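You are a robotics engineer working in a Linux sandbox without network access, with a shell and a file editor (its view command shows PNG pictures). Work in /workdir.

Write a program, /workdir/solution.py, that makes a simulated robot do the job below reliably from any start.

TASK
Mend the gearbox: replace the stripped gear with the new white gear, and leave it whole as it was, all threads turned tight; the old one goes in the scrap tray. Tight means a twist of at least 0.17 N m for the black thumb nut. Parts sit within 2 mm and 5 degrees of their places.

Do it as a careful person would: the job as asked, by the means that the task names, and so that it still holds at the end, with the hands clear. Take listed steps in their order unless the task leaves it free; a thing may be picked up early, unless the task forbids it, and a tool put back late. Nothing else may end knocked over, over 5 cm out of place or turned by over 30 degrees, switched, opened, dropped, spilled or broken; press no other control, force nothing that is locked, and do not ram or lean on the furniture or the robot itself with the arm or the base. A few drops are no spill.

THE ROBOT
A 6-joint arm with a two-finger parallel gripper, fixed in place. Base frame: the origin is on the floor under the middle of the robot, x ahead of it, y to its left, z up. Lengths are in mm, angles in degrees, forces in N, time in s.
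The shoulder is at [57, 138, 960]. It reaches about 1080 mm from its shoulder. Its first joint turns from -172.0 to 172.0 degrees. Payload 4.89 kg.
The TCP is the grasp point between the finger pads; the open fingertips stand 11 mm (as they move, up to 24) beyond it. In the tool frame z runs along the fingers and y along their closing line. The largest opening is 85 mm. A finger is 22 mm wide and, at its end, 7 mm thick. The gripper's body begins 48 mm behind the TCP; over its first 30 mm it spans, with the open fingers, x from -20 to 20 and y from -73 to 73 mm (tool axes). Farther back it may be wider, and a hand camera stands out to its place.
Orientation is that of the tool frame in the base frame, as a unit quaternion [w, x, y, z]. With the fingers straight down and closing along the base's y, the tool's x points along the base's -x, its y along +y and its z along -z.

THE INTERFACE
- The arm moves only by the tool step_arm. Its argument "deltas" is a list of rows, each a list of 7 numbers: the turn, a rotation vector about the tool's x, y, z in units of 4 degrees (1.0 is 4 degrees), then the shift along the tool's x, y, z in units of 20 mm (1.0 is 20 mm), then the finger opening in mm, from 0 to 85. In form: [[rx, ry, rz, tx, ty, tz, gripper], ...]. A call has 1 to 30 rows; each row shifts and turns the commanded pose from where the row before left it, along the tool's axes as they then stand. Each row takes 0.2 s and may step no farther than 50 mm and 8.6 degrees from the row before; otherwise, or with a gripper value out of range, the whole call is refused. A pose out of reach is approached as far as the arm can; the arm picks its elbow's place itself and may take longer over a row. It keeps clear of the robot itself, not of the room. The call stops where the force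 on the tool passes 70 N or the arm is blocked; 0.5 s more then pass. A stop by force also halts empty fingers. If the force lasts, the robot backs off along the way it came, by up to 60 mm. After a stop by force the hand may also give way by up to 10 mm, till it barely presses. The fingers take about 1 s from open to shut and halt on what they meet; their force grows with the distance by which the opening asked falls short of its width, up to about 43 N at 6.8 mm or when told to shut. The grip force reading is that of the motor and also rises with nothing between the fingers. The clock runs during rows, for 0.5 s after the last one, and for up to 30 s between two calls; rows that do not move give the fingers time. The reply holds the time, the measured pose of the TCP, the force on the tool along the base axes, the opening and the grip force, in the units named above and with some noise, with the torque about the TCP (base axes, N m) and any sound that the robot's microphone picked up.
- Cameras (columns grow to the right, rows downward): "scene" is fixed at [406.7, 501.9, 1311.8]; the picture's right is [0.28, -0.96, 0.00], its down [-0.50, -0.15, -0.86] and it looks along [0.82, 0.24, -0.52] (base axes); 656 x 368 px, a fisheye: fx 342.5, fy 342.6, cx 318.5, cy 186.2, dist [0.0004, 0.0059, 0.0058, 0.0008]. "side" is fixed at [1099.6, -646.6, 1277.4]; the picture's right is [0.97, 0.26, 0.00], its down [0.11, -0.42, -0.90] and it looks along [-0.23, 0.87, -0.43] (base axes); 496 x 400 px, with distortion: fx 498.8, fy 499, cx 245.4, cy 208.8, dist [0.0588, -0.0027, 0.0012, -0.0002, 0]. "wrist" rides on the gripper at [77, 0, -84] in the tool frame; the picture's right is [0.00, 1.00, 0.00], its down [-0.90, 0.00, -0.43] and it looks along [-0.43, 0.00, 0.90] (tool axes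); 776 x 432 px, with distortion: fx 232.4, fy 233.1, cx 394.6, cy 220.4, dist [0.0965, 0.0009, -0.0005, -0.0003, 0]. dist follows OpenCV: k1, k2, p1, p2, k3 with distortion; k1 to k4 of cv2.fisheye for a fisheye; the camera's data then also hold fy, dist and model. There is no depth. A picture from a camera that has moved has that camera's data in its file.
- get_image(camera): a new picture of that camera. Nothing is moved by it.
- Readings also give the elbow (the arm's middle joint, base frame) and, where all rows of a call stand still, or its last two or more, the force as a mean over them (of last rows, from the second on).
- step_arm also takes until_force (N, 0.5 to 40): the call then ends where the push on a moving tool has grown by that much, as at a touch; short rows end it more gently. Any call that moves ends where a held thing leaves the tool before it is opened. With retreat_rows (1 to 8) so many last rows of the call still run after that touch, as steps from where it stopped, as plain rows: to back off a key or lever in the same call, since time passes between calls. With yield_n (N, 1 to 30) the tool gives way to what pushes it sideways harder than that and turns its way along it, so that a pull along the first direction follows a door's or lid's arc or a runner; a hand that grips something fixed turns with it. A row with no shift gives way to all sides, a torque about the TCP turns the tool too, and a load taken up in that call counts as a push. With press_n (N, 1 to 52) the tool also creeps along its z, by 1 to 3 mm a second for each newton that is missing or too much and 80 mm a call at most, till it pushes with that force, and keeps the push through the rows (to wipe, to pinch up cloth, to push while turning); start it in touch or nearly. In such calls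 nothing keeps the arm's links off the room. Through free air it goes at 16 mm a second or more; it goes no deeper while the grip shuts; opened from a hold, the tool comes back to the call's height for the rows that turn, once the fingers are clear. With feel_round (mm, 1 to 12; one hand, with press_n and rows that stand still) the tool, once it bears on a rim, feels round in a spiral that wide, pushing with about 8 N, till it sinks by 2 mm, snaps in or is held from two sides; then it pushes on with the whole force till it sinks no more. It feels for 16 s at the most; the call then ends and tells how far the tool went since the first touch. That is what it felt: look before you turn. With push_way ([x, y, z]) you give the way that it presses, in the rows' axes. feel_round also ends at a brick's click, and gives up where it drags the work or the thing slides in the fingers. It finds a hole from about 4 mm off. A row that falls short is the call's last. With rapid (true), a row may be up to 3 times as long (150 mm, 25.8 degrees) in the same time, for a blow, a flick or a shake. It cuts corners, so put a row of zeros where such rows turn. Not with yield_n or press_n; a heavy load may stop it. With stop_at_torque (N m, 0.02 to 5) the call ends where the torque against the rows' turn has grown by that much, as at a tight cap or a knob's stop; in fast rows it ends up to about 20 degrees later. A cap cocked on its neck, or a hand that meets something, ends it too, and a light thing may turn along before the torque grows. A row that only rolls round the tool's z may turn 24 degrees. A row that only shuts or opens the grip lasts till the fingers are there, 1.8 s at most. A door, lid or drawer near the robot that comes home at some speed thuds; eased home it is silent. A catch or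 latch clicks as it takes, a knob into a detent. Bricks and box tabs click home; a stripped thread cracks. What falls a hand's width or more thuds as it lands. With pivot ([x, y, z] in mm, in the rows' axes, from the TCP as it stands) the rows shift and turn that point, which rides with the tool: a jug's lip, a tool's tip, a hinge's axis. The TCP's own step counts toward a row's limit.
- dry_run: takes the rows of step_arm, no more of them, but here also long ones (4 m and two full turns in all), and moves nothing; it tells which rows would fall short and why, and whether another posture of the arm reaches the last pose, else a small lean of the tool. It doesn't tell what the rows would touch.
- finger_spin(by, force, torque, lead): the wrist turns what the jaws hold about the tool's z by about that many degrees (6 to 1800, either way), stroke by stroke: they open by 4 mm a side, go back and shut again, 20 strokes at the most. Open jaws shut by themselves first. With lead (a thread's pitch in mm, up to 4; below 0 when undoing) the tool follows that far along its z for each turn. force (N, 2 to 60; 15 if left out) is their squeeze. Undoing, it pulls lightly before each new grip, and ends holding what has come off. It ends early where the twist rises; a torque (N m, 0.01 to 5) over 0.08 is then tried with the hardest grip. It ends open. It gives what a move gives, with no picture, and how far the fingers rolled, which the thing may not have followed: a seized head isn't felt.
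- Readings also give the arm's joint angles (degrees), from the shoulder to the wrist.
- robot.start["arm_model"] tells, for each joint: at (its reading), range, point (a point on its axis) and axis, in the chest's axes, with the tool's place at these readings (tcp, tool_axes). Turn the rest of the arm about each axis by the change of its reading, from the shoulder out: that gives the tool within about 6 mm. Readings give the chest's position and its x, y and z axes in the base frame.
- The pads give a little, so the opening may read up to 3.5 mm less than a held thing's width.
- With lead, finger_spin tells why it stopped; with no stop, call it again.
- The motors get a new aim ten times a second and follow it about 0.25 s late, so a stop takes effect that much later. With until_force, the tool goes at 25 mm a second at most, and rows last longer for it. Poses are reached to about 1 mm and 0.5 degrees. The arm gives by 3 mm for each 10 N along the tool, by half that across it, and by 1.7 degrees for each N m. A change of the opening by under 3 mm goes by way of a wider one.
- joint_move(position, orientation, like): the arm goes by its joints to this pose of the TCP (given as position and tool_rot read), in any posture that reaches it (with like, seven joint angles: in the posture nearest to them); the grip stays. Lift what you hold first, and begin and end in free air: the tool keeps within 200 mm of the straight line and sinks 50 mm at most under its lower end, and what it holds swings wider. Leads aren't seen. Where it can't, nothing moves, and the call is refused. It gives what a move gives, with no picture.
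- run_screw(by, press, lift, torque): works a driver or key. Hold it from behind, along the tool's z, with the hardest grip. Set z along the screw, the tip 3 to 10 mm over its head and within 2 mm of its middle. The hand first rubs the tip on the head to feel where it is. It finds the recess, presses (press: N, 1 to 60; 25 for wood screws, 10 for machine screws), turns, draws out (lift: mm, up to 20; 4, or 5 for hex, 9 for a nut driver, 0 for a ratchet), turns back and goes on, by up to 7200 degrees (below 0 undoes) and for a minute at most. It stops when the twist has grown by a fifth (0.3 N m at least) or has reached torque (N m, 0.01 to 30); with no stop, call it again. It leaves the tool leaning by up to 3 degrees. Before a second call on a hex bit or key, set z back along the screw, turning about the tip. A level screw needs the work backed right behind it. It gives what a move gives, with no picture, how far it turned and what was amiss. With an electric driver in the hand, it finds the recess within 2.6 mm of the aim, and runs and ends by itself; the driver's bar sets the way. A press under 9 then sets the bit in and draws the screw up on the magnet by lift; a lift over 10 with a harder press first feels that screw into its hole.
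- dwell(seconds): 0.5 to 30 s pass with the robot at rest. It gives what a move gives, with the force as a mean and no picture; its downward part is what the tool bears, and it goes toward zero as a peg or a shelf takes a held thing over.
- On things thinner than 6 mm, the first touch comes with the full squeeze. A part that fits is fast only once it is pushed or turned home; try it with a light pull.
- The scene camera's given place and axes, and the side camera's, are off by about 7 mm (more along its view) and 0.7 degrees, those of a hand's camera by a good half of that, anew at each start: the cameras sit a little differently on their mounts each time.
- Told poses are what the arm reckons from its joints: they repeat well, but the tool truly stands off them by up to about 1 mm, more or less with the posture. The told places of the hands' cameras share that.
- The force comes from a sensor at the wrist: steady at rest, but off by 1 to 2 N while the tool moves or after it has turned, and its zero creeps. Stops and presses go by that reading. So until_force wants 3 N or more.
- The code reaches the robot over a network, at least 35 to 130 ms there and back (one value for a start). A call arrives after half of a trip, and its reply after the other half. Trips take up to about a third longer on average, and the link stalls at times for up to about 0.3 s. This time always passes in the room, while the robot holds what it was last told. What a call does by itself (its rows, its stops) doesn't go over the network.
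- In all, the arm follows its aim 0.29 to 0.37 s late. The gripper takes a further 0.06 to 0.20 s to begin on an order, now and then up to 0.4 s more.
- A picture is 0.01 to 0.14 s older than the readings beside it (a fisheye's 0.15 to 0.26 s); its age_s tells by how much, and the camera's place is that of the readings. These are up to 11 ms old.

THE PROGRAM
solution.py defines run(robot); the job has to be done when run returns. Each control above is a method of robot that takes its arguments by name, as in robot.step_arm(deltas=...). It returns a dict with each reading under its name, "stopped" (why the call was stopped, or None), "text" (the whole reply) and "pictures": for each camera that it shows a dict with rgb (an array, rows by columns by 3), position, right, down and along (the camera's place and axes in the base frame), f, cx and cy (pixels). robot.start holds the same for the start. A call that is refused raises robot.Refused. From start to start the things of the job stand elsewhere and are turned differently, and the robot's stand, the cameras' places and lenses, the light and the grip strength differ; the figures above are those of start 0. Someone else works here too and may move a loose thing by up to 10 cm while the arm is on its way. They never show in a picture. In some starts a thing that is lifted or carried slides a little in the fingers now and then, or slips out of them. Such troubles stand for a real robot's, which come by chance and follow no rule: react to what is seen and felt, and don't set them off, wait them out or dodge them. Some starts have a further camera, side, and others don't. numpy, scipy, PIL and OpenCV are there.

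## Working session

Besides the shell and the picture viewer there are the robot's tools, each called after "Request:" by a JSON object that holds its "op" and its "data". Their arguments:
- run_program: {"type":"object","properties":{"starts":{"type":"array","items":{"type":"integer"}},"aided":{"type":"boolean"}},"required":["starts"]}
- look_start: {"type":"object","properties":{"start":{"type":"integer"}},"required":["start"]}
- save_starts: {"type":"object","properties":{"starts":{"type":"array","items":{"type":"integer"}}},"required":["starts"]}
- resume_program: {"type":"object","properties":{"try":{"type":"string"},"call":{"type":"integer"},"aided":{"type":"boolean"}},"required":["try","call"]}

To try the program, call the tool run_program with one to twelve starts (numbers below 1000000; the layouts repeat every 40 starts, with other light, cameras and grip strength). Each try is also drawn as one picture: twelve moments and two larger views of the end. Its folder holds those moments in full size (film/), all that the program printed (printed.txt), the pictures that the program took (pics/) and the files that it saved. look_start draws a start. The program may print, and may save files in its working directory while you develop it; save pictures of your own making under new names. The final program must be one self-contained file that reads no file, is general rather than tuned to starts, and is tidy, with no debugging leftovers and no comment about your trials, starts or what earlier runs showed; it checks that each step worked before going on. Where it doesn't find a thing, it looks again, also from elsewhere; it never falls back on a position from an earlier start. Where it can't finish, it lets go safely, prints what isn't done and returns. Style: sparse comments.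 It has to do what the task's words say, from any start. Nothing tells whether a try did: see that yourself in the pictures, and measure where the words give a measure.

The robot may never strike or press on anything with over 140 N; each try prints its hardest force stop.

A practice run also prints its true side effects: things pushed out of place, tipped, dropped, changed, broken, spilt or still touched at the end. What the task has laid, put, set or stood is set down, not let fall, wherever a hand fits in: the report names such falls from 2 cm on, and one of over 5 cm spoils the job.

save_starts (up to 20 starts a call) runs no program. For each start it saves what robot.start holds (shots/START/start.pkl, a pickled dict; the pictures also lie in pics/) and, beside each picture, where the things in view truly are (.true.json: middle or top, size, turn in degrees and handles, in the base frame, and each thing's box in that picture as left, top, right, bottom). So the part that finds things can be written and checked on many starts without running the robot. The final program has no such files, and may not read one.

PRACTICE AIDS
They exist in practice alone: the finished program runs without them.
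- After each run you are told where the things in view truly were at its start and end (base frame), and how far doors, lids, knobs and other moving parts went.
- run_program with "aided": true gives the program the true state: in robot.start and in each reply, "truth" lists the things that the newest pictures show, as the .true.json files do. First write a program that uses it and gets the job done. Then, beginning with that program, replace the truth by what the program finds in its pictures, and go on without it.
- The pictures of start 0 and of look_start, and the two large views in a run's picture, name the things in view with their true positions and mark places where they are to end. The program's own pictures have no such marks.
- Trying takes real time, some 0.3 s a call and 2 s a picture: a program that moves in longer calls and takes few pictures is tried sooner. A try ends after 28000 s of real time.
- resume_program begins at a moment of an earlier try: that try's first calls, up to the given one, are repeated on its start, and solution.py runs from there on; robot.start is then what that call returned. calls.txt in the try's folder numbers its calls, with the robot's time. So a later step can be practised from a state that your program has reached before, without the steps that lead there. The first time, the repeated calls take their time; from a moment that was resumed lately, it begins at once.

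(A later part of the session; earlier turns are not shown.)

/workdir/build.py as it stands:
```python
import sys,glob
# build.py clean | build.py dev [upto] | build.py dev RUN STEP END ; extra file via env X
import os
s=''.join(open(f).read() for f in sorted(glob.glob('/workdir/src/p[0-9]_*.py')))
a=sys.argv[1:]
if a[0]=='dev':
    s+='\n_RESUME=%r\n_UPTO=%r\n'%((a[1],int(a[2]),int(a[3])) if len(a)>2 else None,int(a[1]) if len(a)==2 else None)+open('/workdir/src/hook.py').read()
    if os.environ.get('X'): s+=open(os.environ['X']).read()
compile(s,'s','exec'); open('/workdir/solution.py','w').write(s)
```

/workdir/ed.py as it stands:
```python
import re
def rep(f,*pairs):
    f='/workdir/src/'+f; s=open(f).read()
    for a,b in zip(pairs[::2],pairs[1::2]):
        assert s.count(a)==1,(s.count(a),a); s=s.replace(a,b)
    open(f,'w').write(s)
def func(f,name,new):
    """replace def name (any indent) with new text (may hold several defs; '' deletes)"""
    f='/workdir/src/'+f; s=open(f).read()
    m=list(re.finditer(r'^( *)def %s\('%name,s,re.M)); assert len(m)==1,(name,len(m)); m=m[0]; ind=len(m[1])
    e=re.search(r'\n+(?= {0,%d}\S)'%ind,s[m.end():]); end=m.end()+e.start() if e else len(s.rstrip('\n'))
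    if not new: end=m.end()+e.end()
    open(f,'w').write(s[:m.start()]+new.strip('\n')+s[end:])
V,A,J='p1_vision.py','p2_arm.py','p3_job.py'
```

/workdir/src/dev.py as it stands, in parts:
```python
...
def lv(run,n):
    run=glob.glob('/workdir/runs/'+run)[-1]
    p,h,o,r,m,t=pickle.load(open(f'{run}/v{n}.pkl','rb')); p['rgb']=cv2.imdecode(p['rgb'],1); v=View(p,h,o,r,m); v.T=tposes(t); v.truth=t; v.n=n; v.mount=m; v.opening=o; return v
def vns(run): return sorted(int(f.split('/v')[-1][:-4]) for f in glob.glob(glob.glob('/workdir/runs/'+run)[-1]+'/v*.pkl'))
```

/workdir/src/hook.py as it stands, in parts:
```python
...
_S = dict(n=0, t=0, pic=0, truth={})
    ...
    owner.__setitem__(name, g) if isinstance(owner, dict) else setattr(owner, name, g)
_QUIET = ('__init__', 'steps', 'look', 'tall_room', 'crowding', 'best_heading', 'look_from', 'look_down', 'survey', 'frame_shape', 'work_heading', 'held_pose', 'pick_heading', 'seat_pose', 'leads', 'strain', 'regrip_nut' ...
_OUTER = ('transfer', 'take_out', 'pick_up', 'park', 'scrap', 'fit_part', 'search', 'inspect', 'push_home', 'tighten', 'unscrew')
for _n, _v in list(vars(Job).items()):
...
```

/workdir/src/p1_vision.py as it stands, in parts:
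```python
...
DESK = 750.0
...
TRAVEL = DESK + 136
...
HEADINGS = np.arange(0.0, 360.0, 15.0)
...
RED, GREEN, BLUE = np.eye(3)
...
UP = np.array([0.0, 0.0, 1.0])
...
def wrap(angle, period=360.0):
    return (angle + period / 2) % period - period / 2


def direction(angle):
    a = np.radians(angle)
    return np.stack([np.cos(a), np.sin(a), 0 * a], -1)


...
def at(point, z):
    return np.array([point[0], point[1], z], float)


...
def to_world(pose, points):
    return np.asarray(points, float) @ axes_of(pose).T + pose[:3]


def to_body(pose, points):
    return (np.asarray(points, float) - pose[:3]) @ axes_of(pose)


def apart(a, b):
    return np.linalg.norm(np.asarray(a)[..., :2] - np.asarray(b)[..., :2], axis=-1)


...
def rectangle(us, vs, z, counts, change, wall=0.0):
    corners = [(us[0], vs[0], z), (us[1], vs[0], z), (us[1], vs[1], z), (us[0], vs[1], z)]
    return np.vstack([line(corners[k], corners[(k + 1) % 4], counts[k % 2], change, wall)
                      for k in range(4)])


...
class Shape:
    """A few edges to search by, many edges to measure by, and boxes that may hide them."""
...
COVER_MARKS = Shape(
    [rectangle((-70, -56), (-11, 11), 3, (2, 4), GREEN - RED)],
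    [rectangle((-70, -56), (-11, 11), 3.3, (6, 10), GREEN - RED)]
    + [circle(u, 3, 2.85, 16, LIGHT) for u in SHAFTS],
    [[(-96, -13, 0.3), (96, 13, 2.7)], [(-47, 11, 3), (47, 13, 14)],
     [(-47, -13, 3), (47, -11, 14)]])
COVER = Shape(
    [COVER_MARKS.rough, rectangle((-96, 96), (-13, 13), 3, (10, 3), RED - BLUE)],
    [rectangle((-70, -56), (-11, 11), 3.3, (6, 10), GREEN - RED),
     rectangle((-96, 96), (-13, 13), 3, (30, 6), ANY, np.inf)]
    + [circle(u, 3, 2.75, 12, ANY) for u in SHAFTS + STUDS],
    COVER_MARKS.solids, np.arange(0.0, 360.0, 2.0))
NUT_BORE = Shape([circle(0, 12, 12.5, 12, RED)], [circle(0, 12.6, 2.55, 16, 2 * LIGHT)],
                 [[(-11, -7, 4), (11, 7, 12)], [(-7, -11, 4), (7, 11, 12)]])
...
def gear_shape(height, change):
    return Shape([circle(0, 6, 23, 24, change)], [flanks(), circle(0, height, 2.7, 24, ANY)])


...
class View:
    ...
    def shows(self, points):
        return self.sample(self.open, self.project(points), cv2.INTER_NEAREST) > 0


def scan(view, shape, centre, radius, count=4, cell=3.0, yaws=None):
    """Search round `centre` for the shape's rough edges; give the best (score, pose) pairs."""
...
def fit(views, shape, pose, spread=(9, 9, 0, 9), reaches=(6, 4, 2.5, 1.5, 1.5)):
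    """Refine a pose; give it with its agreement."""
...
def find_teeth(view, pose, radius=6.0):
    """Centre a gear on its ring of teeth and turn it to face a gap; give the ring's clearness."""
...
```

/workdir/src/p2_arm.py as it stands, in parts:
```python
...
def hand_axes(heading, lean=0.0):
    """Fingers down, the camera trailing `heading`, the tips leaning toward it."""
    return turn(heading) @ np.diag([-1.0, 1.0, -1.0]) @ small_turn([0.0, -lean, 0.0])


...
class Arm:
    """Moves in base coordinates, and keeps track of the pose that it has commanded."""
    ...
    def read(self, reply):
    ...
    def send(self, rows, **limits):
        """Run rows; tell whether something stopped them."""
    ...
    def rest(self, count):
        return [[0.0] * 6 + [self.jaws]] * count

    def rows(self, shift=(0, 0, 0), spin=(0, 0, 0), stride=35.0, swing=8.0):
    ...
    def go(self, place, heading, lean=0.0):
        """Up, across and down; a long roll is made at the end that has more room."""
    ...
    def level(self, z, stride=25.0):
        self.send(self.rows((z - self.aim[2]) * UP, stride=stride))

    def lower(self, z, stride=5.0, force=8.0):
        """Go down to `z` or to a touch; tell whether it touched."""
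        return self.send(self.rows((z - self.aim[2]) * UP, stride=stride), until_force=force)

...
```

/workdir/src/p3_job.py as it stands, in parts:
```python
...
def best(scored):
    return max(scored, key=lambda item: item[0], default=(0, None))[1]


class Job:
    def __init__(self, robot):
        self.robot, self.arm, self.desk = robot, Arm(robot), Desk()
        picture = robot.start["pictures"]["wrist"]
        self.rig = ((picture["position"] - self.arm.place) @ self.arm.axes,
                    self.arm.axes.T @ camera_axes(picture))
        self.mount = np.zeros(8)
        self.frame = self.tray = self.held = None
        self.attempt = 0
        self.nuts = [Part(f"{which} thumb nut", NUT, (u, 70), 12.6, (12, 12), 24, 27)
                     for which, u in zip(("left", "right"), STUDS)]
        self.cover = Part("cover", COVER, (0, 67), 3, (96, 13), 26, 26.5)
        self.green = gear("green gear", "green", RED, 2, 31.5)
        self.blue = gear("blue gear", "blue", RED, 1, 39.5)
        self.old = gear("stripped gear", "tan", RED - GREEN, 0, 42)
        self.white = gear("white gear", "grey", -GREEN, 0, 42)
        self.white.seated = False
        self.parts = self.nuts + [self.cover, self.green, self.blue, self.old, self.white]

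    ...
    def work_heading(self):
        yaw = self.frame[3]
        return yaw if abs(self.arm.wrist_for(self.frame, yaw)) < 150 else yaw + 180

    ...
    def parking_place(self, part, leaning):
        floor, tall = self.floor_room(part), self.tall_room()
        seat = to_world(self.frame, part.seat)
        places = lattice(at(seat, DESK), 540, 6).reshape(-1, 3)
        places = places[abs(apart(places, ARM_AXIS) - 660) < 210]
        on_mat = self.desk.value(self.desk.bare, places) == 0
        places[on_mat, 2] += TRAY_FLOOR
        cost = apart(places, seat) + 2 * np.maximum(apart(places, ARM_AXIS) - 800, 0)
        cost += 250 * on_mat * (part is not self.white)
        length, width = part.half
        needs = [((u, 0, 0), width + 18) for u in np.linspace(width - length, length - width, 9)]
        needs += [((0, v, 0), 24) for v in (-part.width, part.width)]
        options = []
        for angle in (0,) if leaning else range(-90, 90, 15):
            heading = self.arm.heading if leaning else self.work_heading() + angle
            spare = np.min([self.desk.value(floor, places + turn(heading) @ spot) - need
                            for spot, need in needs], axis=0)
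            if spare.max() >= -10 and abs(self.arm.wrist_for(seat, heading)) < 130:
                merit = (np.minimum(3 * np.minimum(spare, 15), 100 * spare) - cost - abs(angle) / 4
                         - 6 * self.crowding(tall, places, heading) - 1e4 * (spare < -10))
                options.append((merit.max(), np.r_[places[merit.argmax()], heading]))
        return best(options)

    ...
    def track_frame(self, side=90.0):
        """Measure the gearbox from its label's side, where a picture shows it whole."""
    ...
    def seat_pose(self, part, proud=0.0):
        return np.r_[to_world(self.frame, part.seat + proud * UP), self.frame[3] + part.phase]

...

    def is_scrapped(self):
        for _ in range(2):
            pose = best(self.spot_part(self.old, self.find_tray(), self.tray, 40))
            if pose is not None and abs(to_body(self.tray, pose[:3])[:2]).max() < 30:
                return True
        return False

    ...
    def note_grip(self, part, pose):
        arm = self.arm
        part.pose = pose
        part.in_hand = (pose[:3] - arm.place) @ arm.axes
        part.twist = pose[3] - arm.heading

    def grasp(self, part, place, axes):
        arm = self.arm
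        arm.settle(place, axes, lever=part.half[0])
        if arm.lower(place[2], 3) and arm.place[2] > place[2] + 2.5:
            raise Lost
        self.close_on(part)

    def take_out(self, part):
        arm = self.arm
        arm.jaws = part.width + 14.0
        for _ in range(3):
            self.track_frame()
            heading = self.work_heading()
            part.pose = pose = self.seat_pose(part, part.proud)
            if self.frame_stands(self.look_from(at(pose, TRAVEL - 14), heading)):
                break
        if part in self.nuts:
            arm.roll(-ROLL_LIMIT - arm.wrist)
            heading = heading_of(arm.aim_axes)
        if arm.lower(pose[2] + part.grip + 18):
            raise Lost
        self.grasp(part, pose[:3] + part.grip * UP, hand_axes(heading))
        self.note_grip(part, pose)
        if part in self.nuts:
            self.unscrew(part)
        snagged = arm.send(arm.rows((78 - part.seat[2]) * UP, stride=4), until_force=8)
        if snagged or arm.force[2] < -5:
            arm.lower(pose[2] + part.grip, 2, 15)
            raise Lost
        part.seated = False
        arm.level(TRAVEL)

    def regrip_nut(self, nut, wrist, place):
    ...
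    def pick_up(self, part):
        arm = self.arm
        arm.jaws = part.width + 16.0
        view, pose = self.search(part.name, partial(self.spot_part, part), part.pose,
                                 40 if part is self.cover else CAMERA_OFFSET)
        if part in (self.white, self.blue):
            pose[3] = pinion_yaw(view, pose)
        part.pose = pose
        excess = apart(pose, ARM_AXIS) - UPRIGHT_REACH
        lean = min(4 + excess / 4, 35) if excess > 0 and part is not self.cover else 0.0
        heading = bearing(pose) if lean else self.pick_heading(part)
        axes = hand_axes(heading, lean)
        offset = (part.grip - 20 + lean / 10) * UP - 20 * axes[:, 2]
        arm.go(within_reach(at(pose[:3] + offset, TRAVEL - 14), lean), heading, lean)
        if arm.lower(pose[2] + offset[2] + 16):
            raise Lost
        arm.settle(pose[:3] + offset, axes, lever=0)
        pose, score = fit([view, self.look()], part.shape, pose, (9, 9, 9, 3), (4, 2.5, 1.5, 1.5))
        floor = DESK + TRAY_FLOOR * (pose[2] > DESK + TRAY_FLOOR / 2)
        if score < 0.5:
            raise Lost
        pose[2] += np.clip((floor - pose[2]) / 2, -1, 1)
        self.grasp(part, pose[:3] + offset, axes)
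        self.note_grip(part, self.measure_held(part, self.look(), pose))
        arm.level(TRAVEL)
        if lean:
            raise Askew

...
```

```bash
cd /workdir && cat > /tmp/e.py <<'EOF'
import sys; sys.path.insert(0,'/workdir')
from ed import *
rep(J,'"green", RED, 2','"green", RED + BLUE - 2 * GREEN, 2','"blue", RED, 1','"blue", RED + GREEN - BLUE, 1','"tan", RED - GREEN, 0','"tan", RED + BLUE - 2 * GREEN, 0',
'250 * on_mat','600 * on_mat',
'''    def is_scrapped(self):''','''    def spot_fallen(self, part, view):
        shape = FALLEN_COVER if part is self.cover else part.shape
        for z in (36, 48, 60, 72):
            for _, pose in scan(view, shape, at(self.frame, DESK + z), 100, 2):
                if part.colour:
                    pose = find_teeth(view, pose)[0]
                pose, score = fit([view], shape, np.r_[pose, 0, 0], (9, 9, 9, 9, 15, 9),
                                  (9, 6, 4, 2.5, 1.5, 1.5))
                if score > 0.72:
                    yield score, pose

    def is_scrapped(self):''',
'''        snagged = arm.send(arm.rows((78 - part.seat[2]) * UP, stride=4), until_force=8)
        if snagged or arm.force[2] < -5:
            arm.lower(pose[2] + part.grip, 2, 15)
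            raise Lost
        part.seated = False
        arm.level(TRAVEL)
''','''        self.lift_off(part)

    def lift_off(self, part):
        arm = self.arm
        z = arm.place[2]
        snagged = arm.send(arm.rows((78 - part.seat[2]) * UP, stride=4), until_force=8)
        if snagged or arm.force[2] < -5:
            arm.lower(z, 2, 15)
            raise Lost
        part.seated = False
        arm.level(TRAVEL)

    def retrieve(self, part):
        """Take the part if it has fallen on the gearbox, where it may lie tilted."""
        arm = self.arm
        pose = best(found for side in (90.0, 50.0)
                    for found in self.spot_fallen(part, self.track_frame(side)))
        if pose is None:
            return False
        heading = self.work_heading()
        if part is self.cover:
            heading += wrap(pose[3] - heading, 180)
        place = to_world(pose, (part.grip - 18) * UP) + 19 * UP
        arm.go(at(place, TRAVEL), heading)
        if arm.lower(place[2] + 18):
            raise Lost
        self.grasp(part, place, hand_axes(heading))
        self.note_grip(part, pose[:4])
        self.lift_off(part)
        return True
''',
'''        arm.jaws = part.width + 16.0
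''','''        arm.jaws = part.width + 16.0
        if part.pose[2] > DESK + 30 and self.retrieve(part):
            raise Askew
''')
rep(V,'''NUT_BORE = Shape(''','''FALLEN_COVER = Shape(
    [COVER_MARKS.rough] * 2 + [rectangle((-96, 96), (-13, 13), 3, (10, 3), -BLUE)],
    [COVER.fine], COVER.solids, COVER.yaws)
NUT_BORE = Shape(''')
rep('hook.py',"'regrip_nut', 'find_tray')","'regrip_nut', 'find_tray', 'floor_room')","'tighten', 'unscrew')","'tighten', 'unscrew', 'retrieve')")
EOF
python /tmp/e.py; cat > test_colour.py <<'EOF'
exec(open('/workdir/src/dev.py').read())
from multiprocessing import Pool
C={'green gear':(RED,RED+BLUE-2*GREEN),'blue gear':(RED,RED+GREEN-BLUE),'stripped gear':(RED-GREEN,RED+BLUE-2*GREEN)}
def one(run):
    cv2.setNumThreads(1); out=[]
    for n in vns(run):
        v=lv(run,n)
        for k,chs in C.items():
            p=v.T.get(k)
            if p is None or p[2]>756 or apart(p,v.eye)>200 or v.shows(p[:3]+6*UP+27*direction(HEADINGS)).mean()<0.9: continue
            r=[]
            for ch in chs:
                s=scan(v,gear_shape(13,ch),at(p,752),200,6)
                hit=[i for i,(a,b) in enumerate(s) if apart(b,p)<7]
                r.append((hit[0] if hit else 9,(s[hit[0]][0] if hit else 0)-max([a for a,b in s if apart(b,p)>20]+[0])))
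            out.append((k,run,n,r))
    return out
if __name__=='__main__':
    runs=[d.split('/')[-1] for d in glob.glob('/workdir/runs/01[789]_*')]
    R=sum(Pool(8).map(one,runs),[])
    for k in C:
        a=np.array([r[3] for r in R if r[0]==k]); print(k,len(a),'rank>0',(a[:,:,0]>0).sum(0),'miss',(a[:,:,0]>5).sum(0),'margin 5%',np.percentile(a[:,:,1],5,axis=0))
    print([r[:3] for r in R if r[3][1][0]>r[3][0][0]])
EOF
nproc; python test_colour.py
```

```text
2
green gear 175 rank>0 [19  0] miss [0 0] margin 5% [-0.01  0.01]
blue gear 127 rank>0 [17  8] miss [12  0] margin 5% [-0.97 -0.05]
stripped gear 140 rank>0 [43 20] miss [0 0] margin 5% [-0.26 -0.02]
[]
```

```bash
cd /workdir && cat > src/chaos.py <<'EOF'

_C=dict(job=None,armed=False,rng=None,note='')
_level=Arm.level
def _level2(s,z,stride=25.0):
    job=_C['job']
    if _C['armed'] and job.held and _sys._getframe(1).f_code.co_name in('lift_off','pick_up'):
        _C['armed']=False; rng=_C['rng']; h=rng.uniform(0,0.9)*min(z-s.aim[2],60)
        rows=s.rows(h*UP,stride=25); s.jaws=job.held.width+3.5; rows+=s.rest(1); s.jaws=0.0; rows+=s.rows((z-s.aim[2])*UP,stride=25)+s.rest(3)
        _C['note']='h%d'%h; _C['want']=job.held
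        return s.send(rows)
    return _level(s,z,stride)
Arm.level=_level2
_look3=Job.look
def _look4(s):
    v=_look3(s); p=_C.get('want')
    if p:
        key=p.name.split()[-1] if not p.colour else p.name
        T=[t for t in _S['rep'].get('truth',[]) if key in t['name']]
        others=[q for q in s.nuts if q is not p] if p in s.nuts else []
        T=[t for t in T if all(apart(t['centre'],s.seat_pose(q) if q.seated else q.pose)>8 for q in others)]
        if T:
            t=T[0]; b=to_body(s.frame,t['centre'])-p.seat; _C['note']+=' du%d dv%d z%d tilt%d v%d'%(b[0],b[1],t['foot_top_z'][0]-750,t['tilt'],v.n); _C['want']=None
    return v
Job.look=_look4
_transfer=Job.transfer
def _transfer2(s,part,put):
    if _C['rng'] is None: _C['rng']=np.random.default_rng(int(s.frame[0]*1000))
    if getattr(part,'gone',0): return
    _C.update(job=s,armed=_WHO(s,part,put),note='')
    try: _transfer(s,part,put); r='ok%d'%s.attempt
    except Stuck as e:
        r='STUCK'; part.gone=1
        if s.held or part.seated: raise
    finally:
        if _C['note']: _print(part.name[:5],put.__name__[:4],_C['note'],r)
Job.transfer=_transfer2
_print=print
def print(*a,**k):
    if k: _print(*a,**k)
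_WHO=lambda s,part,put: True
EOF
X=src/chaos.py python build.py dev
```

```text
(no output)
```

Request:
{"op": "run_program", "data": {"starts": [9,10,11,14,17,19], "aided": true}}

```text
start 9: the program ran to its end; ended at 1236 s after 727 calls; force stops 0; side effects: none; picture: runs/025_start9/film.png
truly, at the start (base frame, mm): gearbox frame middle [626.0, 447.0, 788.0], turned -43.0 degrees; gearbox cover middle [626.0, 447.0, 824.0], turned -43.0 degrees; white gear middle [422.0, 681.0, 768.0], turned -146.0 degrees; blue gear middle [635.0, 439.0, 805.0], turned -43.0 degrees; green gear middle [660.0, 416.0, 809.0], turned -43.0 degrees; black thumb nut middle [564.0, 505.0, 826.0], turned -43.0 degrees; black thumb nut middle [688.0, 389.0, 826.0], turned -43.0 degrees; stripped gear middle [611.0, 464.0, 801.0], turned -43.0 degrees; tray scrap top [697.0, 243.0, 754.0], turned -42.0 degrees; scrap tray middle [697.0, 243.0, 760.0], turned -42.0 degrees; gearbox leaflet middle [946.0, 70.0, 883.0], turned -44.0 degrees
truly, at the end (base frame, mm): gearbox frame middle [622.0, 445.0, 788.0], turned -42.0 degrees; gearbox cover middle [622.0, 445.0, 824.0], turned -42.0 degrees; white gear middle [604.0, 461.0, 801.0], turned 138.0 degrees; blue gear middle [630.0, 437.0, 805.0], turned 138.0 degrees; green gear middle [656.0, 415.0, 809.0], turned -42.0 degrees; black thumb nut middle [558.0, 502.0, 826.0], turned 86.0 degrees; black thumb nut middle [685.0, 389.0, 826.0], turned -158.0 degrees; stripped gear middle [700.0, 243.0, 768.0], turned -47.0 degrees; tray scrap top [697.0, 243.0, 754.0], turned -42.0 degrees; white knight middle [747.0, 590.0, 770.0], turned 59.0 degrees; white queen middle [769.0, 569.0, 772.0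], turned -33.0 degrees; white bishop middle [758.0, 580.0, 771.0], turned -16.0 degrees; white rook middle [737.0, 601.0, 770.0], turned -16.0 degrees; white king middle [780.0, 558.0, 773.0], turned -45.0 degrees; white bishop middle [791.0, 547.0, 771.0], turned -19.0 degrees; white knight middle [802.0, 536.0, 770.0], turned 49.0 degrees
truly, parts that move: carton lid turns from 0 (shut) to 150 (open) degrees: -0 at the start, -0 to -0 on the way, -0 at the end; clock start and pause key slides from 0 (shut) to 2 (open) mm: -0 at the start, -0 to -0 on the way, -0 at the end; clock lever turns from -4 (shut) to 4 (open) degrees: 3.5 at the start, 3.5 to 3.5 on the way, 3.5 at the end
left  park h10 du0 dv0 z75 tilt0 v81 ok1
right park h13 du0 dv0 z75 tilt0 v171 ok1
cover park h22 du0 dv0 z67 tilt0 v223 ok1
green park h6 du0 dv0 z53 tilt0 v255 ok1
blue  park h12 du0 dv0 z45 tilt0 v285 ok1
strip scra h3 du0 dv1 z37 tilt0 v318 ok1
white fit_ h15 du-283 dv41 z4 tilt0 v355 ok1
blue  fit_ h28 du-10 dv-104 z0 tilt0 v398 ok1
green fit_ h48 du-151 dv-99 z0 tilt0 v437 ok1
cover fit_ h17 du-32 dv117 z0 tilt0 v482 ok1
right fit_ h46 du174 dv21 z0 tilt0 v547 ok2
left  fit_ h5 du83 dv41 z102 tilt0 v631 ok1

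start 10: the program ran to its end; ended at 1221 s after 762 calls; force stops 0; side effects: none; picture: runs/025_start10/film.png
truly, at the start (base frame, mm): gearbox frame middle [717.0, 414.0, 788.0], turned -5.0 degrees; gearbox cover middle [717.0, 414.0, 824.0], turned -5.0 degrees; white gear middle [496.0, 557.0, 768.0], turned -93.0 degrees; blue gear middle [728.0, 413.0, 805.0], turned -5.0 degrees; green gear middle [762.0, 410.0, 809.0], turned -5.0 degrees; black thumb nut middle [632.0, 422.0, 826.0], turned -5.0 degrees; black thumb nut middle [801.0, 406.0, 826.0], turned -5.0 degrees; stripped gear middle [694.0, 418.0, 801.0], turned -5.0 degrees; tray scrap top [825.0, 213.0, 754.0], turned -47.0 degrees
truly, at the end (base frame, mm): gearbox frame middle [696.0, 403.0, 788.0], turned -5.0 degrees; gearbox cover middle [697.0, 403.0, 824.0], turned -6.0 degrees; white gear middle [673.0, 405.0, 801.0], turned -5.0 degrees; blue gear middle [708.0, 402.0, 805.0], turned -5.0 degrees; green gear middle [742.0, 398.0, 809.0], turned 24.0 degrees; black thumb nut middle [559.0, 451.0, 756.0], turned -42.0 degrees; black thumb nut middle [781.0, 395.0, 826.0], turned -37.0 degrees; stripped gear middle [827.0, 214.0, 768.0], turned -16.0 degrees; tray scrap top [825.0, 213.0, 754.0], turned -47.0 degrees; white rook middle [843.0, 565.0, 770.0], turned -16.0 degrees; white knight middle [853.0, 554.0, 770.0], turned 59.0 degrees; white bishop middle [865.0, 544.0, 771.0], turned -16.0 degrees; white queen middle [875.0, 533.0, 772.0], turned -33.0 degrees; white king middle [886.0, 522.0, 773.0], turned -45.0 degrees; white bishop middle [897.0, 511.0, 771.0], turned -19.0 degrees; white pawn middle [853.0, 577.0, 768.0], turned -52.0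 degrees
truly, parts that move: carton lid turns from 0 (shut) to 150 (open) degrees: -0 at the start, -0 to -0 on the way, -0 at the end
left  park h7 du0 dv0 z75 tilt0 v79 ok1
right park h3 du0 dv0 z75 tilt0 v166 ok2
cover park h4 du0 dv0 z67 tilt0 v239 ok1
green park h14 du0 dv0 z53 tilt0 v269 ok1
blue  park h12 du0 dv0 z45 tilt0 v302 ok1
strip scra h11 du0 dv2 z37 tilt0 v330 ok1
white fit_ h13 du-185 dv136 z4 tilt0 v369 ok1
blue  fit_ h4 du-28 dv-91 z0 tilt0 v411 ok1
green fit_ h53 du13 dv104 z0 tilt0 v461 ok1
cover fit_ h6 du0 dv38 z103 tilt0 v516 ok2
right fit_ h10 du-38 dv-120 z0 tilt0 v567 ok1
left  fit_ h26 du-53 dv35 z0 tilt0 v659 STUCK

start 11: the program ran to its end; ended at 1415 s after 929 calls; force stops 0; side effects: none; picture: runs/025_start11/film.png
truly, at the start (base frame, mm): gearbox frame middle [749.0, 362.0, 788.0], turned -31.0 degrees; gearbox cover middle [749.0, 362.0, 824.0], turned -31.0 degrees; white gear middle [541.0, 498.0, 768.0], turned -158.0 degrees; blue gear middle [759.0, 356.0, 805.0], turned -31.0 degrees; green gear middle [788.0, 338.0, 809.0], turned -31.0 degrees; black thumb nut middle [676.0, 405.0, 826.0], turned -31.0 degrees; black thumb nut middle [822.0, 318.0, 826.0], turned -31.0 degrees; stripped gear middle [730.0, 375.0, 801.0], turned -31.0 degrees; tray scrap top [837.0, 164.0, 754.0], turned -51.0 degrees; scrap tray middle [837.0, 164.0, 760.0], turned -51.0 degrees
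truly, at the end (base frame, mm): gearbox frame middle [750.0, 359.0, 788.0], turned -32.0 degrees; gearbox cover middle [751.0, 358.0, 824.0], turned -32.0 degrees; white gear middle [722.0, 494.0, 764.0], turned 88.0 degrees; blue gear middle [752.0, 281.0, 763.0], turned 172.0 degrees; green gear middle [789.0, 335.0, 809.0], turned -16.0 degrees; black thumb nut middle [600.0, 388.0, 756.0], turned -54.0 degrees; black thumb nut middle [823.0, 314.0, 826.0], turned -61.0 degrees; stripped gear middle [839.0, 166.0, 768.0], turned 0.0 degrees; tray scrap top [837.0, 164.0, 754.0], turned -51.0 degrees; white queen middle [875.0, 463.0, 772.0], turned -33.0 degrees; white king middle [886.0, 451.0, 773.0], turned -45.0 degrees; white bishop middle [864.0, 474.0, 771.0], turned -16.0 degrees; white knight middle [853.0, 484.0, 770.0], turned 59.0 degrees; white bishop middle [897.0, 441.0, 771.0], turned -19.0 degrees; white rook middle [843.0, 495.0, 770.0], turned -16.0 degrees; white knight middle [908.0, 430.0, 770.0], turned 49.0 degrees
truly, parts that move: carton lid turns from 0 (shut) to 150 (open) degrees: -0 at the start, -0 to -0 on the way, -0 at the end
left  park h5 du1 dv0 z75 tilt0 v79 ok1
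right park h8 du0 dv0 z75 tilt0 v166 ok1
cover park h9 du0 dv0 z67 tilt0 v211 ok1
green park h14 du0 dv0 z53 tilt0 v238 ok1
blue  park h5 du0 dv0 z45 tilt0 v268 ok1
strip scra h0 du0 dv2 z37 tilt0 v298 ok1
white fit_ h53 du-225 dv11 z4 tilt0 v331 ok2
blue  fit_ h4 du-377 dv83 z0 tilt0 v385 ok2
green fit_ h28 du-66 dv99 z0 tilt0 v447 ok5
cover fit_ h15 du-76 dv-102 z0 tilt0 v680 ok1
right fit_ h38 du-78 dv-181 z0 tilt0 v735 ok2
left  fit_ h29 du-55 dv-53 z0 tilt0 v828 STUCK

start 14: the program ran to its end; ended at 1206 s after 734 calls; force stops 0; side effects: none; picture: runs/025_start14/film.png
truly, at the start (base frame, mm): gearbox frame middle [751.0, 504.0, 788.0], turned -39.0 degrees; gearbox cover middle [751.0, 504.0, 824.0], turned -39.0 degrees; white gear middle [612.0, 454.0, 764.0], turned 128.0 degrees; blue gear middle [759.0, 497.0, 805.0], turned -39.0 degrees; green gear middle [786.0, 476.0, 809.0], turned -39.0 degrees; black thumb nut middle [685.0, 558.0, 826.0], turned -39.0 degrees; black thumb nut middle [817.0, 451.0, 826.0], turned -39.0 degrees; stripped gear middle [734.0, 521.0, 801.0], turned -39.0 degrees; tray scrap top [822.0, 285.0, 754.0], turned -46.0 degrees
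truly, at the end (base frame, mm): gearbox frame middle [754.0, 502.0, 788.0], turned -39.0 degrees; gearbox cover middle [754.0, 502.0, 824.0], turned -39.0 degrees; white gear middle [736.0, 516.0, 801.0], turned 141.0 degrees; blue gear middle [763.0, 495.0, 805.0], turned -39.0 degrees; green gear middle [790.0, 473.0, 809.0], turned -39.0 degrees; black thumb nut middle [619.0, 603.0, 756.0], turned 67.0 degrees; black thumb nut middle [820.0, 449.0, 826.0], turned -56.0 degrees; stripped gear middle [822.0, 286.0, 768.0], turned -15.0 degrees; tray scrap top [822.0, 285.0, 754.0], turned -46.0 degrees; white queen middle [875.0, 604.0, 772.0], turned -33.0 degrees; white king middle [886.0, 593.0, 773.0], turned -45.0 degrees; white bishop middle [865.0, 615.0, 771.0], turned -16.0 degrees; white bishop middle [897.0, 582.0, 771.0], turned -19.0 degrees; white knight middle [853.0, 625.0, 770.0], turned 59.0 degrees; white knight middle [908.0, 571.0, 770.0], turned 49.0 degrees; white rook middle [843.0, 636.0, 770.0], turned -16.0 degrees
truly, parts that move: carton lid turns from 0 (shut) to 150 (open) degrees: -0 at the start, -0 to -0 on the way, -0 at the end
left  park h14 du0 dv0 z75 tilt0 v78 ok1
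right park h5 du0 dv0 z75 tilt0 v167 ok1
cover park h9 du0 dv0 z67 tilt0 v218 ok1
green park h14 du0 dv0 z53 tilt0 v251 ok1
blue  park h14 du0 dv0 z45 tilt0 v281 ok1
strip scra h11 du0 dv1 z37 tilt0 v314 ok1
white fit_ h28 du-53 dv-127 z0 tilt0 v348 ok1
blue  fit_ h25 du-184 dv-114 z0 tilt0 v395 ok1
green fit_ h42 du-40 dv-94 z0 tilt0 v433 ok2
cover fit_ h13 du-427 dv-54 z0 tilt0 v486 ok1
right fit_ h38 du-12 dv-126 z0 tilt0 v534 ok1
left  fit_ h34 du-79 dv-7 z0 tilt180 v627 STUCK

start 17: the program ran to its end; ended at 1220 s after 778 calls; force stops 0; side effects: none; picture: runs/025_start17/film.png
truly, at the start (base frame, mm): gearbox frame middle [640.0, 548.0, 788.0], turned -43.0 degrees; gearbox cover middle [640.0, 548.0, 824.0], turned -43.0 degrees; white gear middle [505.0, 505.0, 764.0], turned 4.0 degrees; blue gear middle [648.0, 541.0, 805.0], turned -43.0 degrees; green gear middle [674.0, 517.0, 809.0], turned -43.0 degrees; black thumb nut middle [578.0, 606.0, 826.0], turned -43.0 degrees; black thumb nut middle [702.0, 491.0, 826.0], turned -43.0 degrees; stripped gear middle [625.0, 566.0, 801.0], turned -43.0 degrees; tray scrap top [709.0, 332.0, 754.0], turned -47.0 degrees
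truly, at the end (base frame, mm): gearbox frame middle [642.0, 546.0, 788.0], turned -43.0 degrees; gearbox cover middle [643.0, 545.0, 824.0], turned -43.0 degrees; white gear middle [625.0, 561.0, 801.0], turned -14.0 degrees; blue gear middle [651.0, 538.0, 805.0], turned -36.0 degrees; green gear middle [676.0, 515.0, 809.0], turned -63.0 degrees; black thumb nut middle [578.0, 439.0, 756.0], turned -81.0 degrees; black thumb nut middle [705.0, 488.0, 826.0], turned 89.0 degrees; stripped gear middle [708.0, 331.0, 768.0], turned 107.0 degrees; tray scrap top [709.0, 332.0, 754.0], turned -47.0 degrees; white queen middle [769.0, 639.0, 772.0], turned -33.0 degrees; white king middle [780.0, 628.0, 773.0], turned -45.0 degrees; white bishop middle [759.0, 650.0, 771.0], turned -16.0 degrees; white knight middle [747.0, 660.0, 770.0], turned 59.0 degrees; white bishop middle [791.0, 617.0, 771.0], turned -19.0 degrees; white rook middle [737.0, 671.0, 770.0], turned -16.0 degrees; white knight middle [802.0, 606.0, 770.0], turned 49.0 degrees
truly, parts that move: carton lid turns from 0 (shut) to 150 (open) degrees: -0 at the start, -0 to -0 on the way, -0 at the end; clock start and pause key slides from 0 (shut) to 2 (open) mm: -0 at the start, -0 to -0 on the way, -0 at the end; clock lever turns from -4 (shut) to 4 (open) degrees: 3.5 at the start, 3.5 to 3.5 on the way, 3.5 at the end
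left  park h2 du0 dv0 z75 tilt0 v77 ok1
right park h12 du0 dv0 z75 tilt0 v164 ok1
cover park h1 du0 dv0 z67 tilt0 v209 ok1
green park h19 du0 dv0 z53 tilt0 v242 ok1
blue  park h2 du0 dv0 z45 tilt0 v275 ok1
strip scra h3 du0 dv2 z37 tilt0 v308 ok1
white fit_ h19 du-49 dv-123 z0 tilt0 v343 ok1
blue  fit_ h14 du296 dv-95 z0 tilt0 v394 ok1
green fit_ h48 du168 dv0 z0 tilt0 v442 ok1
cover fit_ h30 du-402 dv-77 z0 tilt0 v491 ok2
right fit_ h40 du0 dv-88 z0 tilt0 v563 ok2
left  fit_ h42 du111 dv-122 z0 tilt0 v674 STUCK

start 19: the program ran to its end; ended at 1225 s after 721 calls; force stops 0; side effects: none; picture: runs/025_start19/film.png
truly, at the start (base frame, mm): gearbox frame middle [648.0, 371.0, 788.0], turned -80.0 degrees; gearbox cover middle [648.0, 371.0, 824.0], turned -80.0 degrees; white gear middle [487.0, 520.0, 768.0], turned 118.0 degrees; blue gear middle [650.0, 360.0, 805.0], turned -80.0 degrees; green gear middle [656.0, 326.0, 809.0], turned -80.0 degrees; black thumb nut middle [633.0, 454.0, 826.0], turned -80.0 degrees; black thumb nut middle [664.0, 287.0, 826.0], turned -80.0 degrees; stripped gear middle [646.0, 394.0, 801.0], turned -80.0 degrees; tray scrap top [785.0, 214.0, 754.0], turned -104.0 degrees; spares tray middle [513.0, 552.0, 754.0], turned -55.0 degrees
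truly, at the end (base frame, mm): gearbox frame middle [637.0, 391.0, 788.0], turned -78.0 degrees; gearbox cover middle [572.0, 387.0, 757.0], turned -78.0 degrees; white gear middle [633.0, 414.0, 801.0], turned 104.0 degrees; blue gear middle [640.0, 381.0, 805.0], turned -80.0 degrees; green gear middle [646.0, 347.0, 809.0], turned -80.0 degrees; black thumb nut middle [537.0, 420.0, 756.0], turned -95.0 degrees; black thumb nut middle [655.0, 308.0, 826.0], turned -158.0 degrees; stripped gear middle [784.0, 214.0, 768.0], turned 69.0 degrees; tray scrap top [785.0, 214.0, 754.0], turned -104.0 degrees; scrap tray middle [785.0, 214.0, 760.0], turned -104.0 degrees; white knight middle [818.0, 519.0, 770.0], turned 59.0 degrees; white rook middle [808.0, 530.0, 770.0], turned -16.0 degrees; white bishop middle [829.0, 509.0, 771.0], turned -16.0 degrees; white queen middle [840.0, 498.0, 772.0], turned -33.0 degrees; white king middle [851.0, 486.0, 773.0], turned -45.0 degrees; white bishop middle [862.0, 476.0, 771.0], turned -19.0 degrees
truly, parts that move: carton lid turns from 0 (shut) to 150 (open) degrees: -0 at the start, -0 to -0 on the way, -0 at the end; clock start and pause key slides from 0 (shut) to 2 (open) mm: -0 at the start, -0 to -0 on the way, -0 at the end; clock plus one minute key slides from 0 (shut) to 2 (open) mm: -0 at the start, -0 to -0 on the way, -0 at the end
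left  park h9 du0 dv0 z75 tilt0 v82 ok1
right park h4 du0 dv0 z75 tilt0 v169 ok2
cover park h26 du0 dv0 z67 tilt0 v241 STUCK
green park h5 du0 dv0 z53 tilt0 v326 ok1
blue  park h0 du0 dv0 z45 tilt0 v359 ok1
strip scra h7 du0 dv2 z37 tilt0 v389 ok1
white fit_ h4 du22 dv38 z90 tilt0 v427 ok1
blue  fit_ h50 du-89 dv118 z0 tilt0 v478 ok1
green fit_ h4 du-29 dv121 z0 tilt0 v528 ok3
right fit_ h28 du9 dv130 z0 tilt0 v603 ok1
```

```bash
cd /workdir && cat > lg.sh <<'EOF'
#!/bin/bash
# lg.sh RUN from to [all]
awk -v a=$2 -v b=$3 '$1>=a && $1<=b && $1 ~ /^[0-9]+$/' /workdir/runs/$1/log.txt | if [ -z "$4" ]; then grep -v "      \. "; else cat; fi | sed 's/  */ /g; s/\(\.[0-9]\)0\b/\1/g' | cut -c1-${W:-150}
EOF
chmod +x lg.sh; ./lg.sh 025_start19 236 320 | grep "!!\|> \|is_home\|TRUE gearbox" | grep -v "= fit\|track_frame\|frame_stands" | head -40; echo; ./lg.sh 025_start19 165 215 all | grep -v "= fit\|TRUE .* gear \|feel" | head -60
```

```text
237 455 !! Lost @lift_off:1041 (cover)
241 460 TRUE gearbox cover (637.0, 391.0, 817.0, -78.0, 0)
241 460 = is_home cover -> True
241 460 > take_out cover
253 475 > park cover
253 475 = parking_place cover False -> [745.54 463.7 750. 296.86]
253 475 = parking_place cover False -> [745.54 463.7 750. 296.86]
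254 477 !! Lost @park:1148 (cover)
258 481 TRUE gearbox cover (632.0, 390.0, 814.0, -78.0, 48)
260 483 = is_home cover -> False
260 483 > pick_up cover
260 483 > retrieve cover
271 499 !! Lost @close_on:997 (cover)
275 504 TRUE gearbox cover (572.0, 387.0, 750.0, -78.0, 0)
277 506 = is_home cover -> False
277 506 > pick_up cover
277 506 > retrieve cover
281 511 = retrieve cover -> False
281 511 > search cover f [643.61 396.21 860.8 282.59] 40
285 515 = search cover f [643.61 396.21 860.8 282.59] -> (v285 [571.97 387.34 752. 281.5 ])
287 522 !! Lost @pick_up:1105 (cover)
289 524 > pick_up cover
289 524 > search cover f [571.97 387.34 752. 281.5 ] 40
291 526 = search cover f [571.97 387.34 752. 281.5 ] -> (v291 [572. 387.49 752. 281.6 ])
293 533 !! Lost @pick_up:1105 (cover)
295 536 > pick_up cover
295 536 > search cover f [572. 387.49 752. 281.6 ] 40
297 538 = search cover f [572. 387.49 752. 281.6 ] -> (v297 [572.22 387.57 752. 281.55])
299 544 !! Lost @pick_up:1105 (cover)
301 547 > pick_up cover
301 547 > search cover f [572.22 387.57 752. 281.55] 40
303 549 = search cover f [572.22 387.57 752. 281.55] -> (v303 [572.07 387.17 752. 281.51])
305 556 !! Lost @pick_up:1105 (cover)
307 558 > pick_up cover
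307 558 > search cover f [572.07 387.17 752. 281.51] 40
309 561 = search cover f [572.07 387.17 752. 281.51] -> (v309 [572.21 387.32 752. 281.49])
311 567 !! Lost @pick_up:1105 (cover)
313 570 !! Stuck the cover keeps going astray@transfer:1299 (cover)
313 570 > transfer green gear park
313 570 > take_out green gear

165 335 . _level2 6 (663.6 288.0 885.8) q6 -168.0 F [0.06, 0.08, 0.32] T [0.0, 0.0, 0.02] o 0.0 32.1 
165 335 !! Lost @lift_off:1041 (right thumb nut)
166 337 . grip 1 (663.6 288.0 885.8) q6 -168.0 F [0.05, 0.02, 0.06] T [-0.05, -0.04, 0.01] o 37.9 0.1 
167 338 . level 1 (663.6 288.0 885.8) q6 -168.0 F [-0.3, 0.0, 0.3] T [0.0, -0.06, 0.01] o 37.9 0.0 
168 341 . go 12 (686.2 378.4 886.2) q6 10.2 F [0.7, 3.52, -0.09] T [-0.47, 0.08, 0.03] o 37.9 0.0 
169 341 TRUE gearbox frame (648.0, 371.0, 750.0, -79.0, 0)
169 341 TRUE gearbox cover (648.0, 371.0, 817.0, -79.0, 0)
169 341 TRUE black thumb nut (664.0, 288.0, 825.0, 104.0, 0)
169 341 = track_frame 90.0 -> v169
170 343 . go 5 (682.3 352.8 886.3) q6 48.0 F [0.32, 5.0, -0.42] T [-0.71, 0.01, 0.02] o 37.9 0.0 
171 343 = track_frame 50.0 -> v171
171 343 = is_home right thumb nut -> False
171 343 > take_out right thumb nut
172 345 . go 5 (685.6 378.2 885.9) q6 10.2 F [0.74, 3.7, 0.0] T [-0.49, 0.07, 0.03] o 37.9 0.0 
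173 345 = track_frame -> v173
174 347 . go 8 (664.3 288.1 872.0) q6 93.1 F [1.1, 6.9, -0.7] T [-0.93, 0.16, 0.04] o 37.9 0.0 
175 347 = frame_stands v175 -> True
176 350 . roll 11 (664.4 288.3 871.9) q6 -167.8 F [0.2, 0.1, 0.9] T [-0.01, 0.02, 0.03] o 37.9 0.0 
177 351 . lower 1 (664.5 288.0 869.9) q6 -167.7 F [-0.6, 0.0, 0.0] T [0.02, -0.07, 0.01] o 37.9 0.2 
178 352 . settle 2 (664.4 287.9 870.0) q6 -167.7 F [-0.1, -0.3, 0.0] T [0.06, -0.01, 0.01] o 37.9 0.0 
179 354 . settle 2 (663.2 287.9 869.8) q6 -167.5 F [0.2, 0.0, -0.5] T [0.0, 0.04, 0.01] o 37.9 0.1 
180 355 . settle 2 (663.2 287.9 869.7) q6 -167.5 F [-0.4, -0.1, -0.5] T [0.01, -0.05, 0.01] o 37.9 0.2 
181 357 . lower 7 (663.1 288.2 851.3) q6 -167.5 F [0.6, 0.2, 0.7] T [-0.02, 0.05, 0.01] o 37.9 0.0 
182 359 . grip 1 (663.2 287.7 851.4) q6 -167.6 F [-0.47, -1.18, 0.27] T [-0.21, -0.1, 0.0] o 23.2 43.6 
182 359 > unscrew right thumb nut
183 360 . grip 1 (663.1 287.8 851.4) q6 -167.5 F [-0.04, 0.12, -0.07] T [0.02, -0.01, 0.0] o 33.2 0.0 
184 364 . regrip_nut 16 (664.1 288.2 851.5) q6 168.1 F [0.7, 7.6, -1.8] T [-1.04, 0.14, -0.01] o 33.2 0.0 
185 366 . grip 1 (664.2 287.8 851.5) q6 168.0 F [1.07, 6.68, -1.69] T [-0.99, 0.1, 0.0] o 23.7 44.0 
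186 369 . roll 15 (665.1 285.9 853.3) q6 -123.0 F [0.8, -0.3, 0.3] T [0.05, 0.09, -0.09] o 0.0 32.4 row 15: the held thing left the tool; the command 
186 369 !! Lost @unscrew:1083 (right thumb nut)
187 371 . grip 1 (665.5 286.1 853.4) q6 -118.7 F [-0.26, -0.08, -0.15] T [0.02, -0.08, 0.01] o 37.9 0.1 
188 372 . level 2 (665.5 286.1 885.8) q6 -118.7 F [-0.8, 0.7, -0.1] T [-0.1, -0.13, -0.02] o 37.9 0.1 
189 375 . go 10 (693.2 376.9 886.5) q6 14.4 F [0.46, 3.48, -0.55] T [-0.49, 0.16, -0.02] o 37.9 0.0 
190 375 TRUE gearbox frame (637.0, 391.0, 750.0, -78.0, 0)
190 375 TRUE gearbox cover (638.0, 392.0, 817.0, -78.0, 0)
190 375 TRUE black thumb nut (655.0, 308.0, 825.0, 87.0, 0)
190 375 > search gearbox spot_frame [648.55 371.6 750. 280.44] 40
191 377 . go 4 (688.9 370.9 885.9) q6 24.3 F [0.33, 4.41, -1.09] T [-0.58, 0.06, -0.01] o 37.9 0.1 
192 377 TRUE black thumb nut (537.0, 420.0, 750.0, -95.0, 0)
193 379 . go 5 (665.8 364.7 886.3) q6 69.3 F [0.7, 5.35, -1.07] T [-0.77, 0.06, 0.0] o 37.9 0.0 
194 379 = search gearbox spot_frame [648.55 371.6 750. 280.44] -> (v194 [637.88 391.54 750. 281.99])
195 381 . go 6 (677.0 399.4 885.9) q6 14.7 F [0.5, 3.46, -0.58] T [-0.43, 0.02, 0.01] o 37.9 0.2 
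196 381 = track_frame 90.0 -> v196
197 383 . go 5 (670.4 373.6 885.9) q6 53.1 F [0.36, 4.97, -1.01] T [-0.67, 0.06, 0.0] o 37.9 0.0 
198 383 = track_frame 50.0 -> v198
198 383 = is_home right thumb nut -> False
198 383 > take_out right thumb nut
199 385 . go 5 (675.7 399.3 886.2) q6 14.8 F [0.27, 3.5, -0.68] T [-0.43, -0.04, 0.01] o 37.9 0.0 
200 385 = track_frame -> v200
201 388 . go 8 (649.6 310.3 872.6) q6 98.5 F [1.0, 6.4, -0.7] T [-0.89, 0.15, 0.0] o 37.9 0.1 
202 388 = frame_stands v202 -> True
203 391 . roll 12 (649.7 310.1 872.1) q6 -167.9 F [0.0, -0.2, 0.0] T [0.03, -0.01, 0.03] o 37.9 0.0 
204 392 . lower 1 (649.6 310.1 869.4) q6 -167.7 F [0.4, 0.3, 0.2] T [-0.05, 0.05, -0.01] o 37.9 0.1 
205 393 . settle 2 (654.0 308.4 869.3) q6 -171.2 F [0.0, 0.0, -0.4] T [-0.01, 0.01, -0.02] o 37.9 0.1 
206 394 . settle 2 (655.6 308.4 869.0) q6 -172.1 F [0.2, 0.4, -0.3] T [-0.05, 0.03, -0.02] o 37.9 0.0 
207 396 . lower 6 (655.4 308.3 851.5) q6 -172.1 F [0.2, 0.0, 0.6] T [0.01, 0.06, 0.0] o 37.9 0.1 
208 398 . grip 1 (655.4 308.2 851.5) q6 -172.2 F [0.18, -0.66, 0.66] T [0.14, 0.05, 0.01] o 23.7 44.3 
208 398 > unscrew right thumb nut
209 399 . grip 1 (655.4 308.2 851.5) q6 -172.2 F [0.36, -0.65, 0.3] T [0.14, 0.09, 0.01] o 33.2 0.1 
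210 403 . regrip_nut 16 (655.4 308.1 851.6) q6 168.0 F [0.5, 7.3, -1.0] T [-0.99, 0.1, 0.0] o 33.2 0.1 
```

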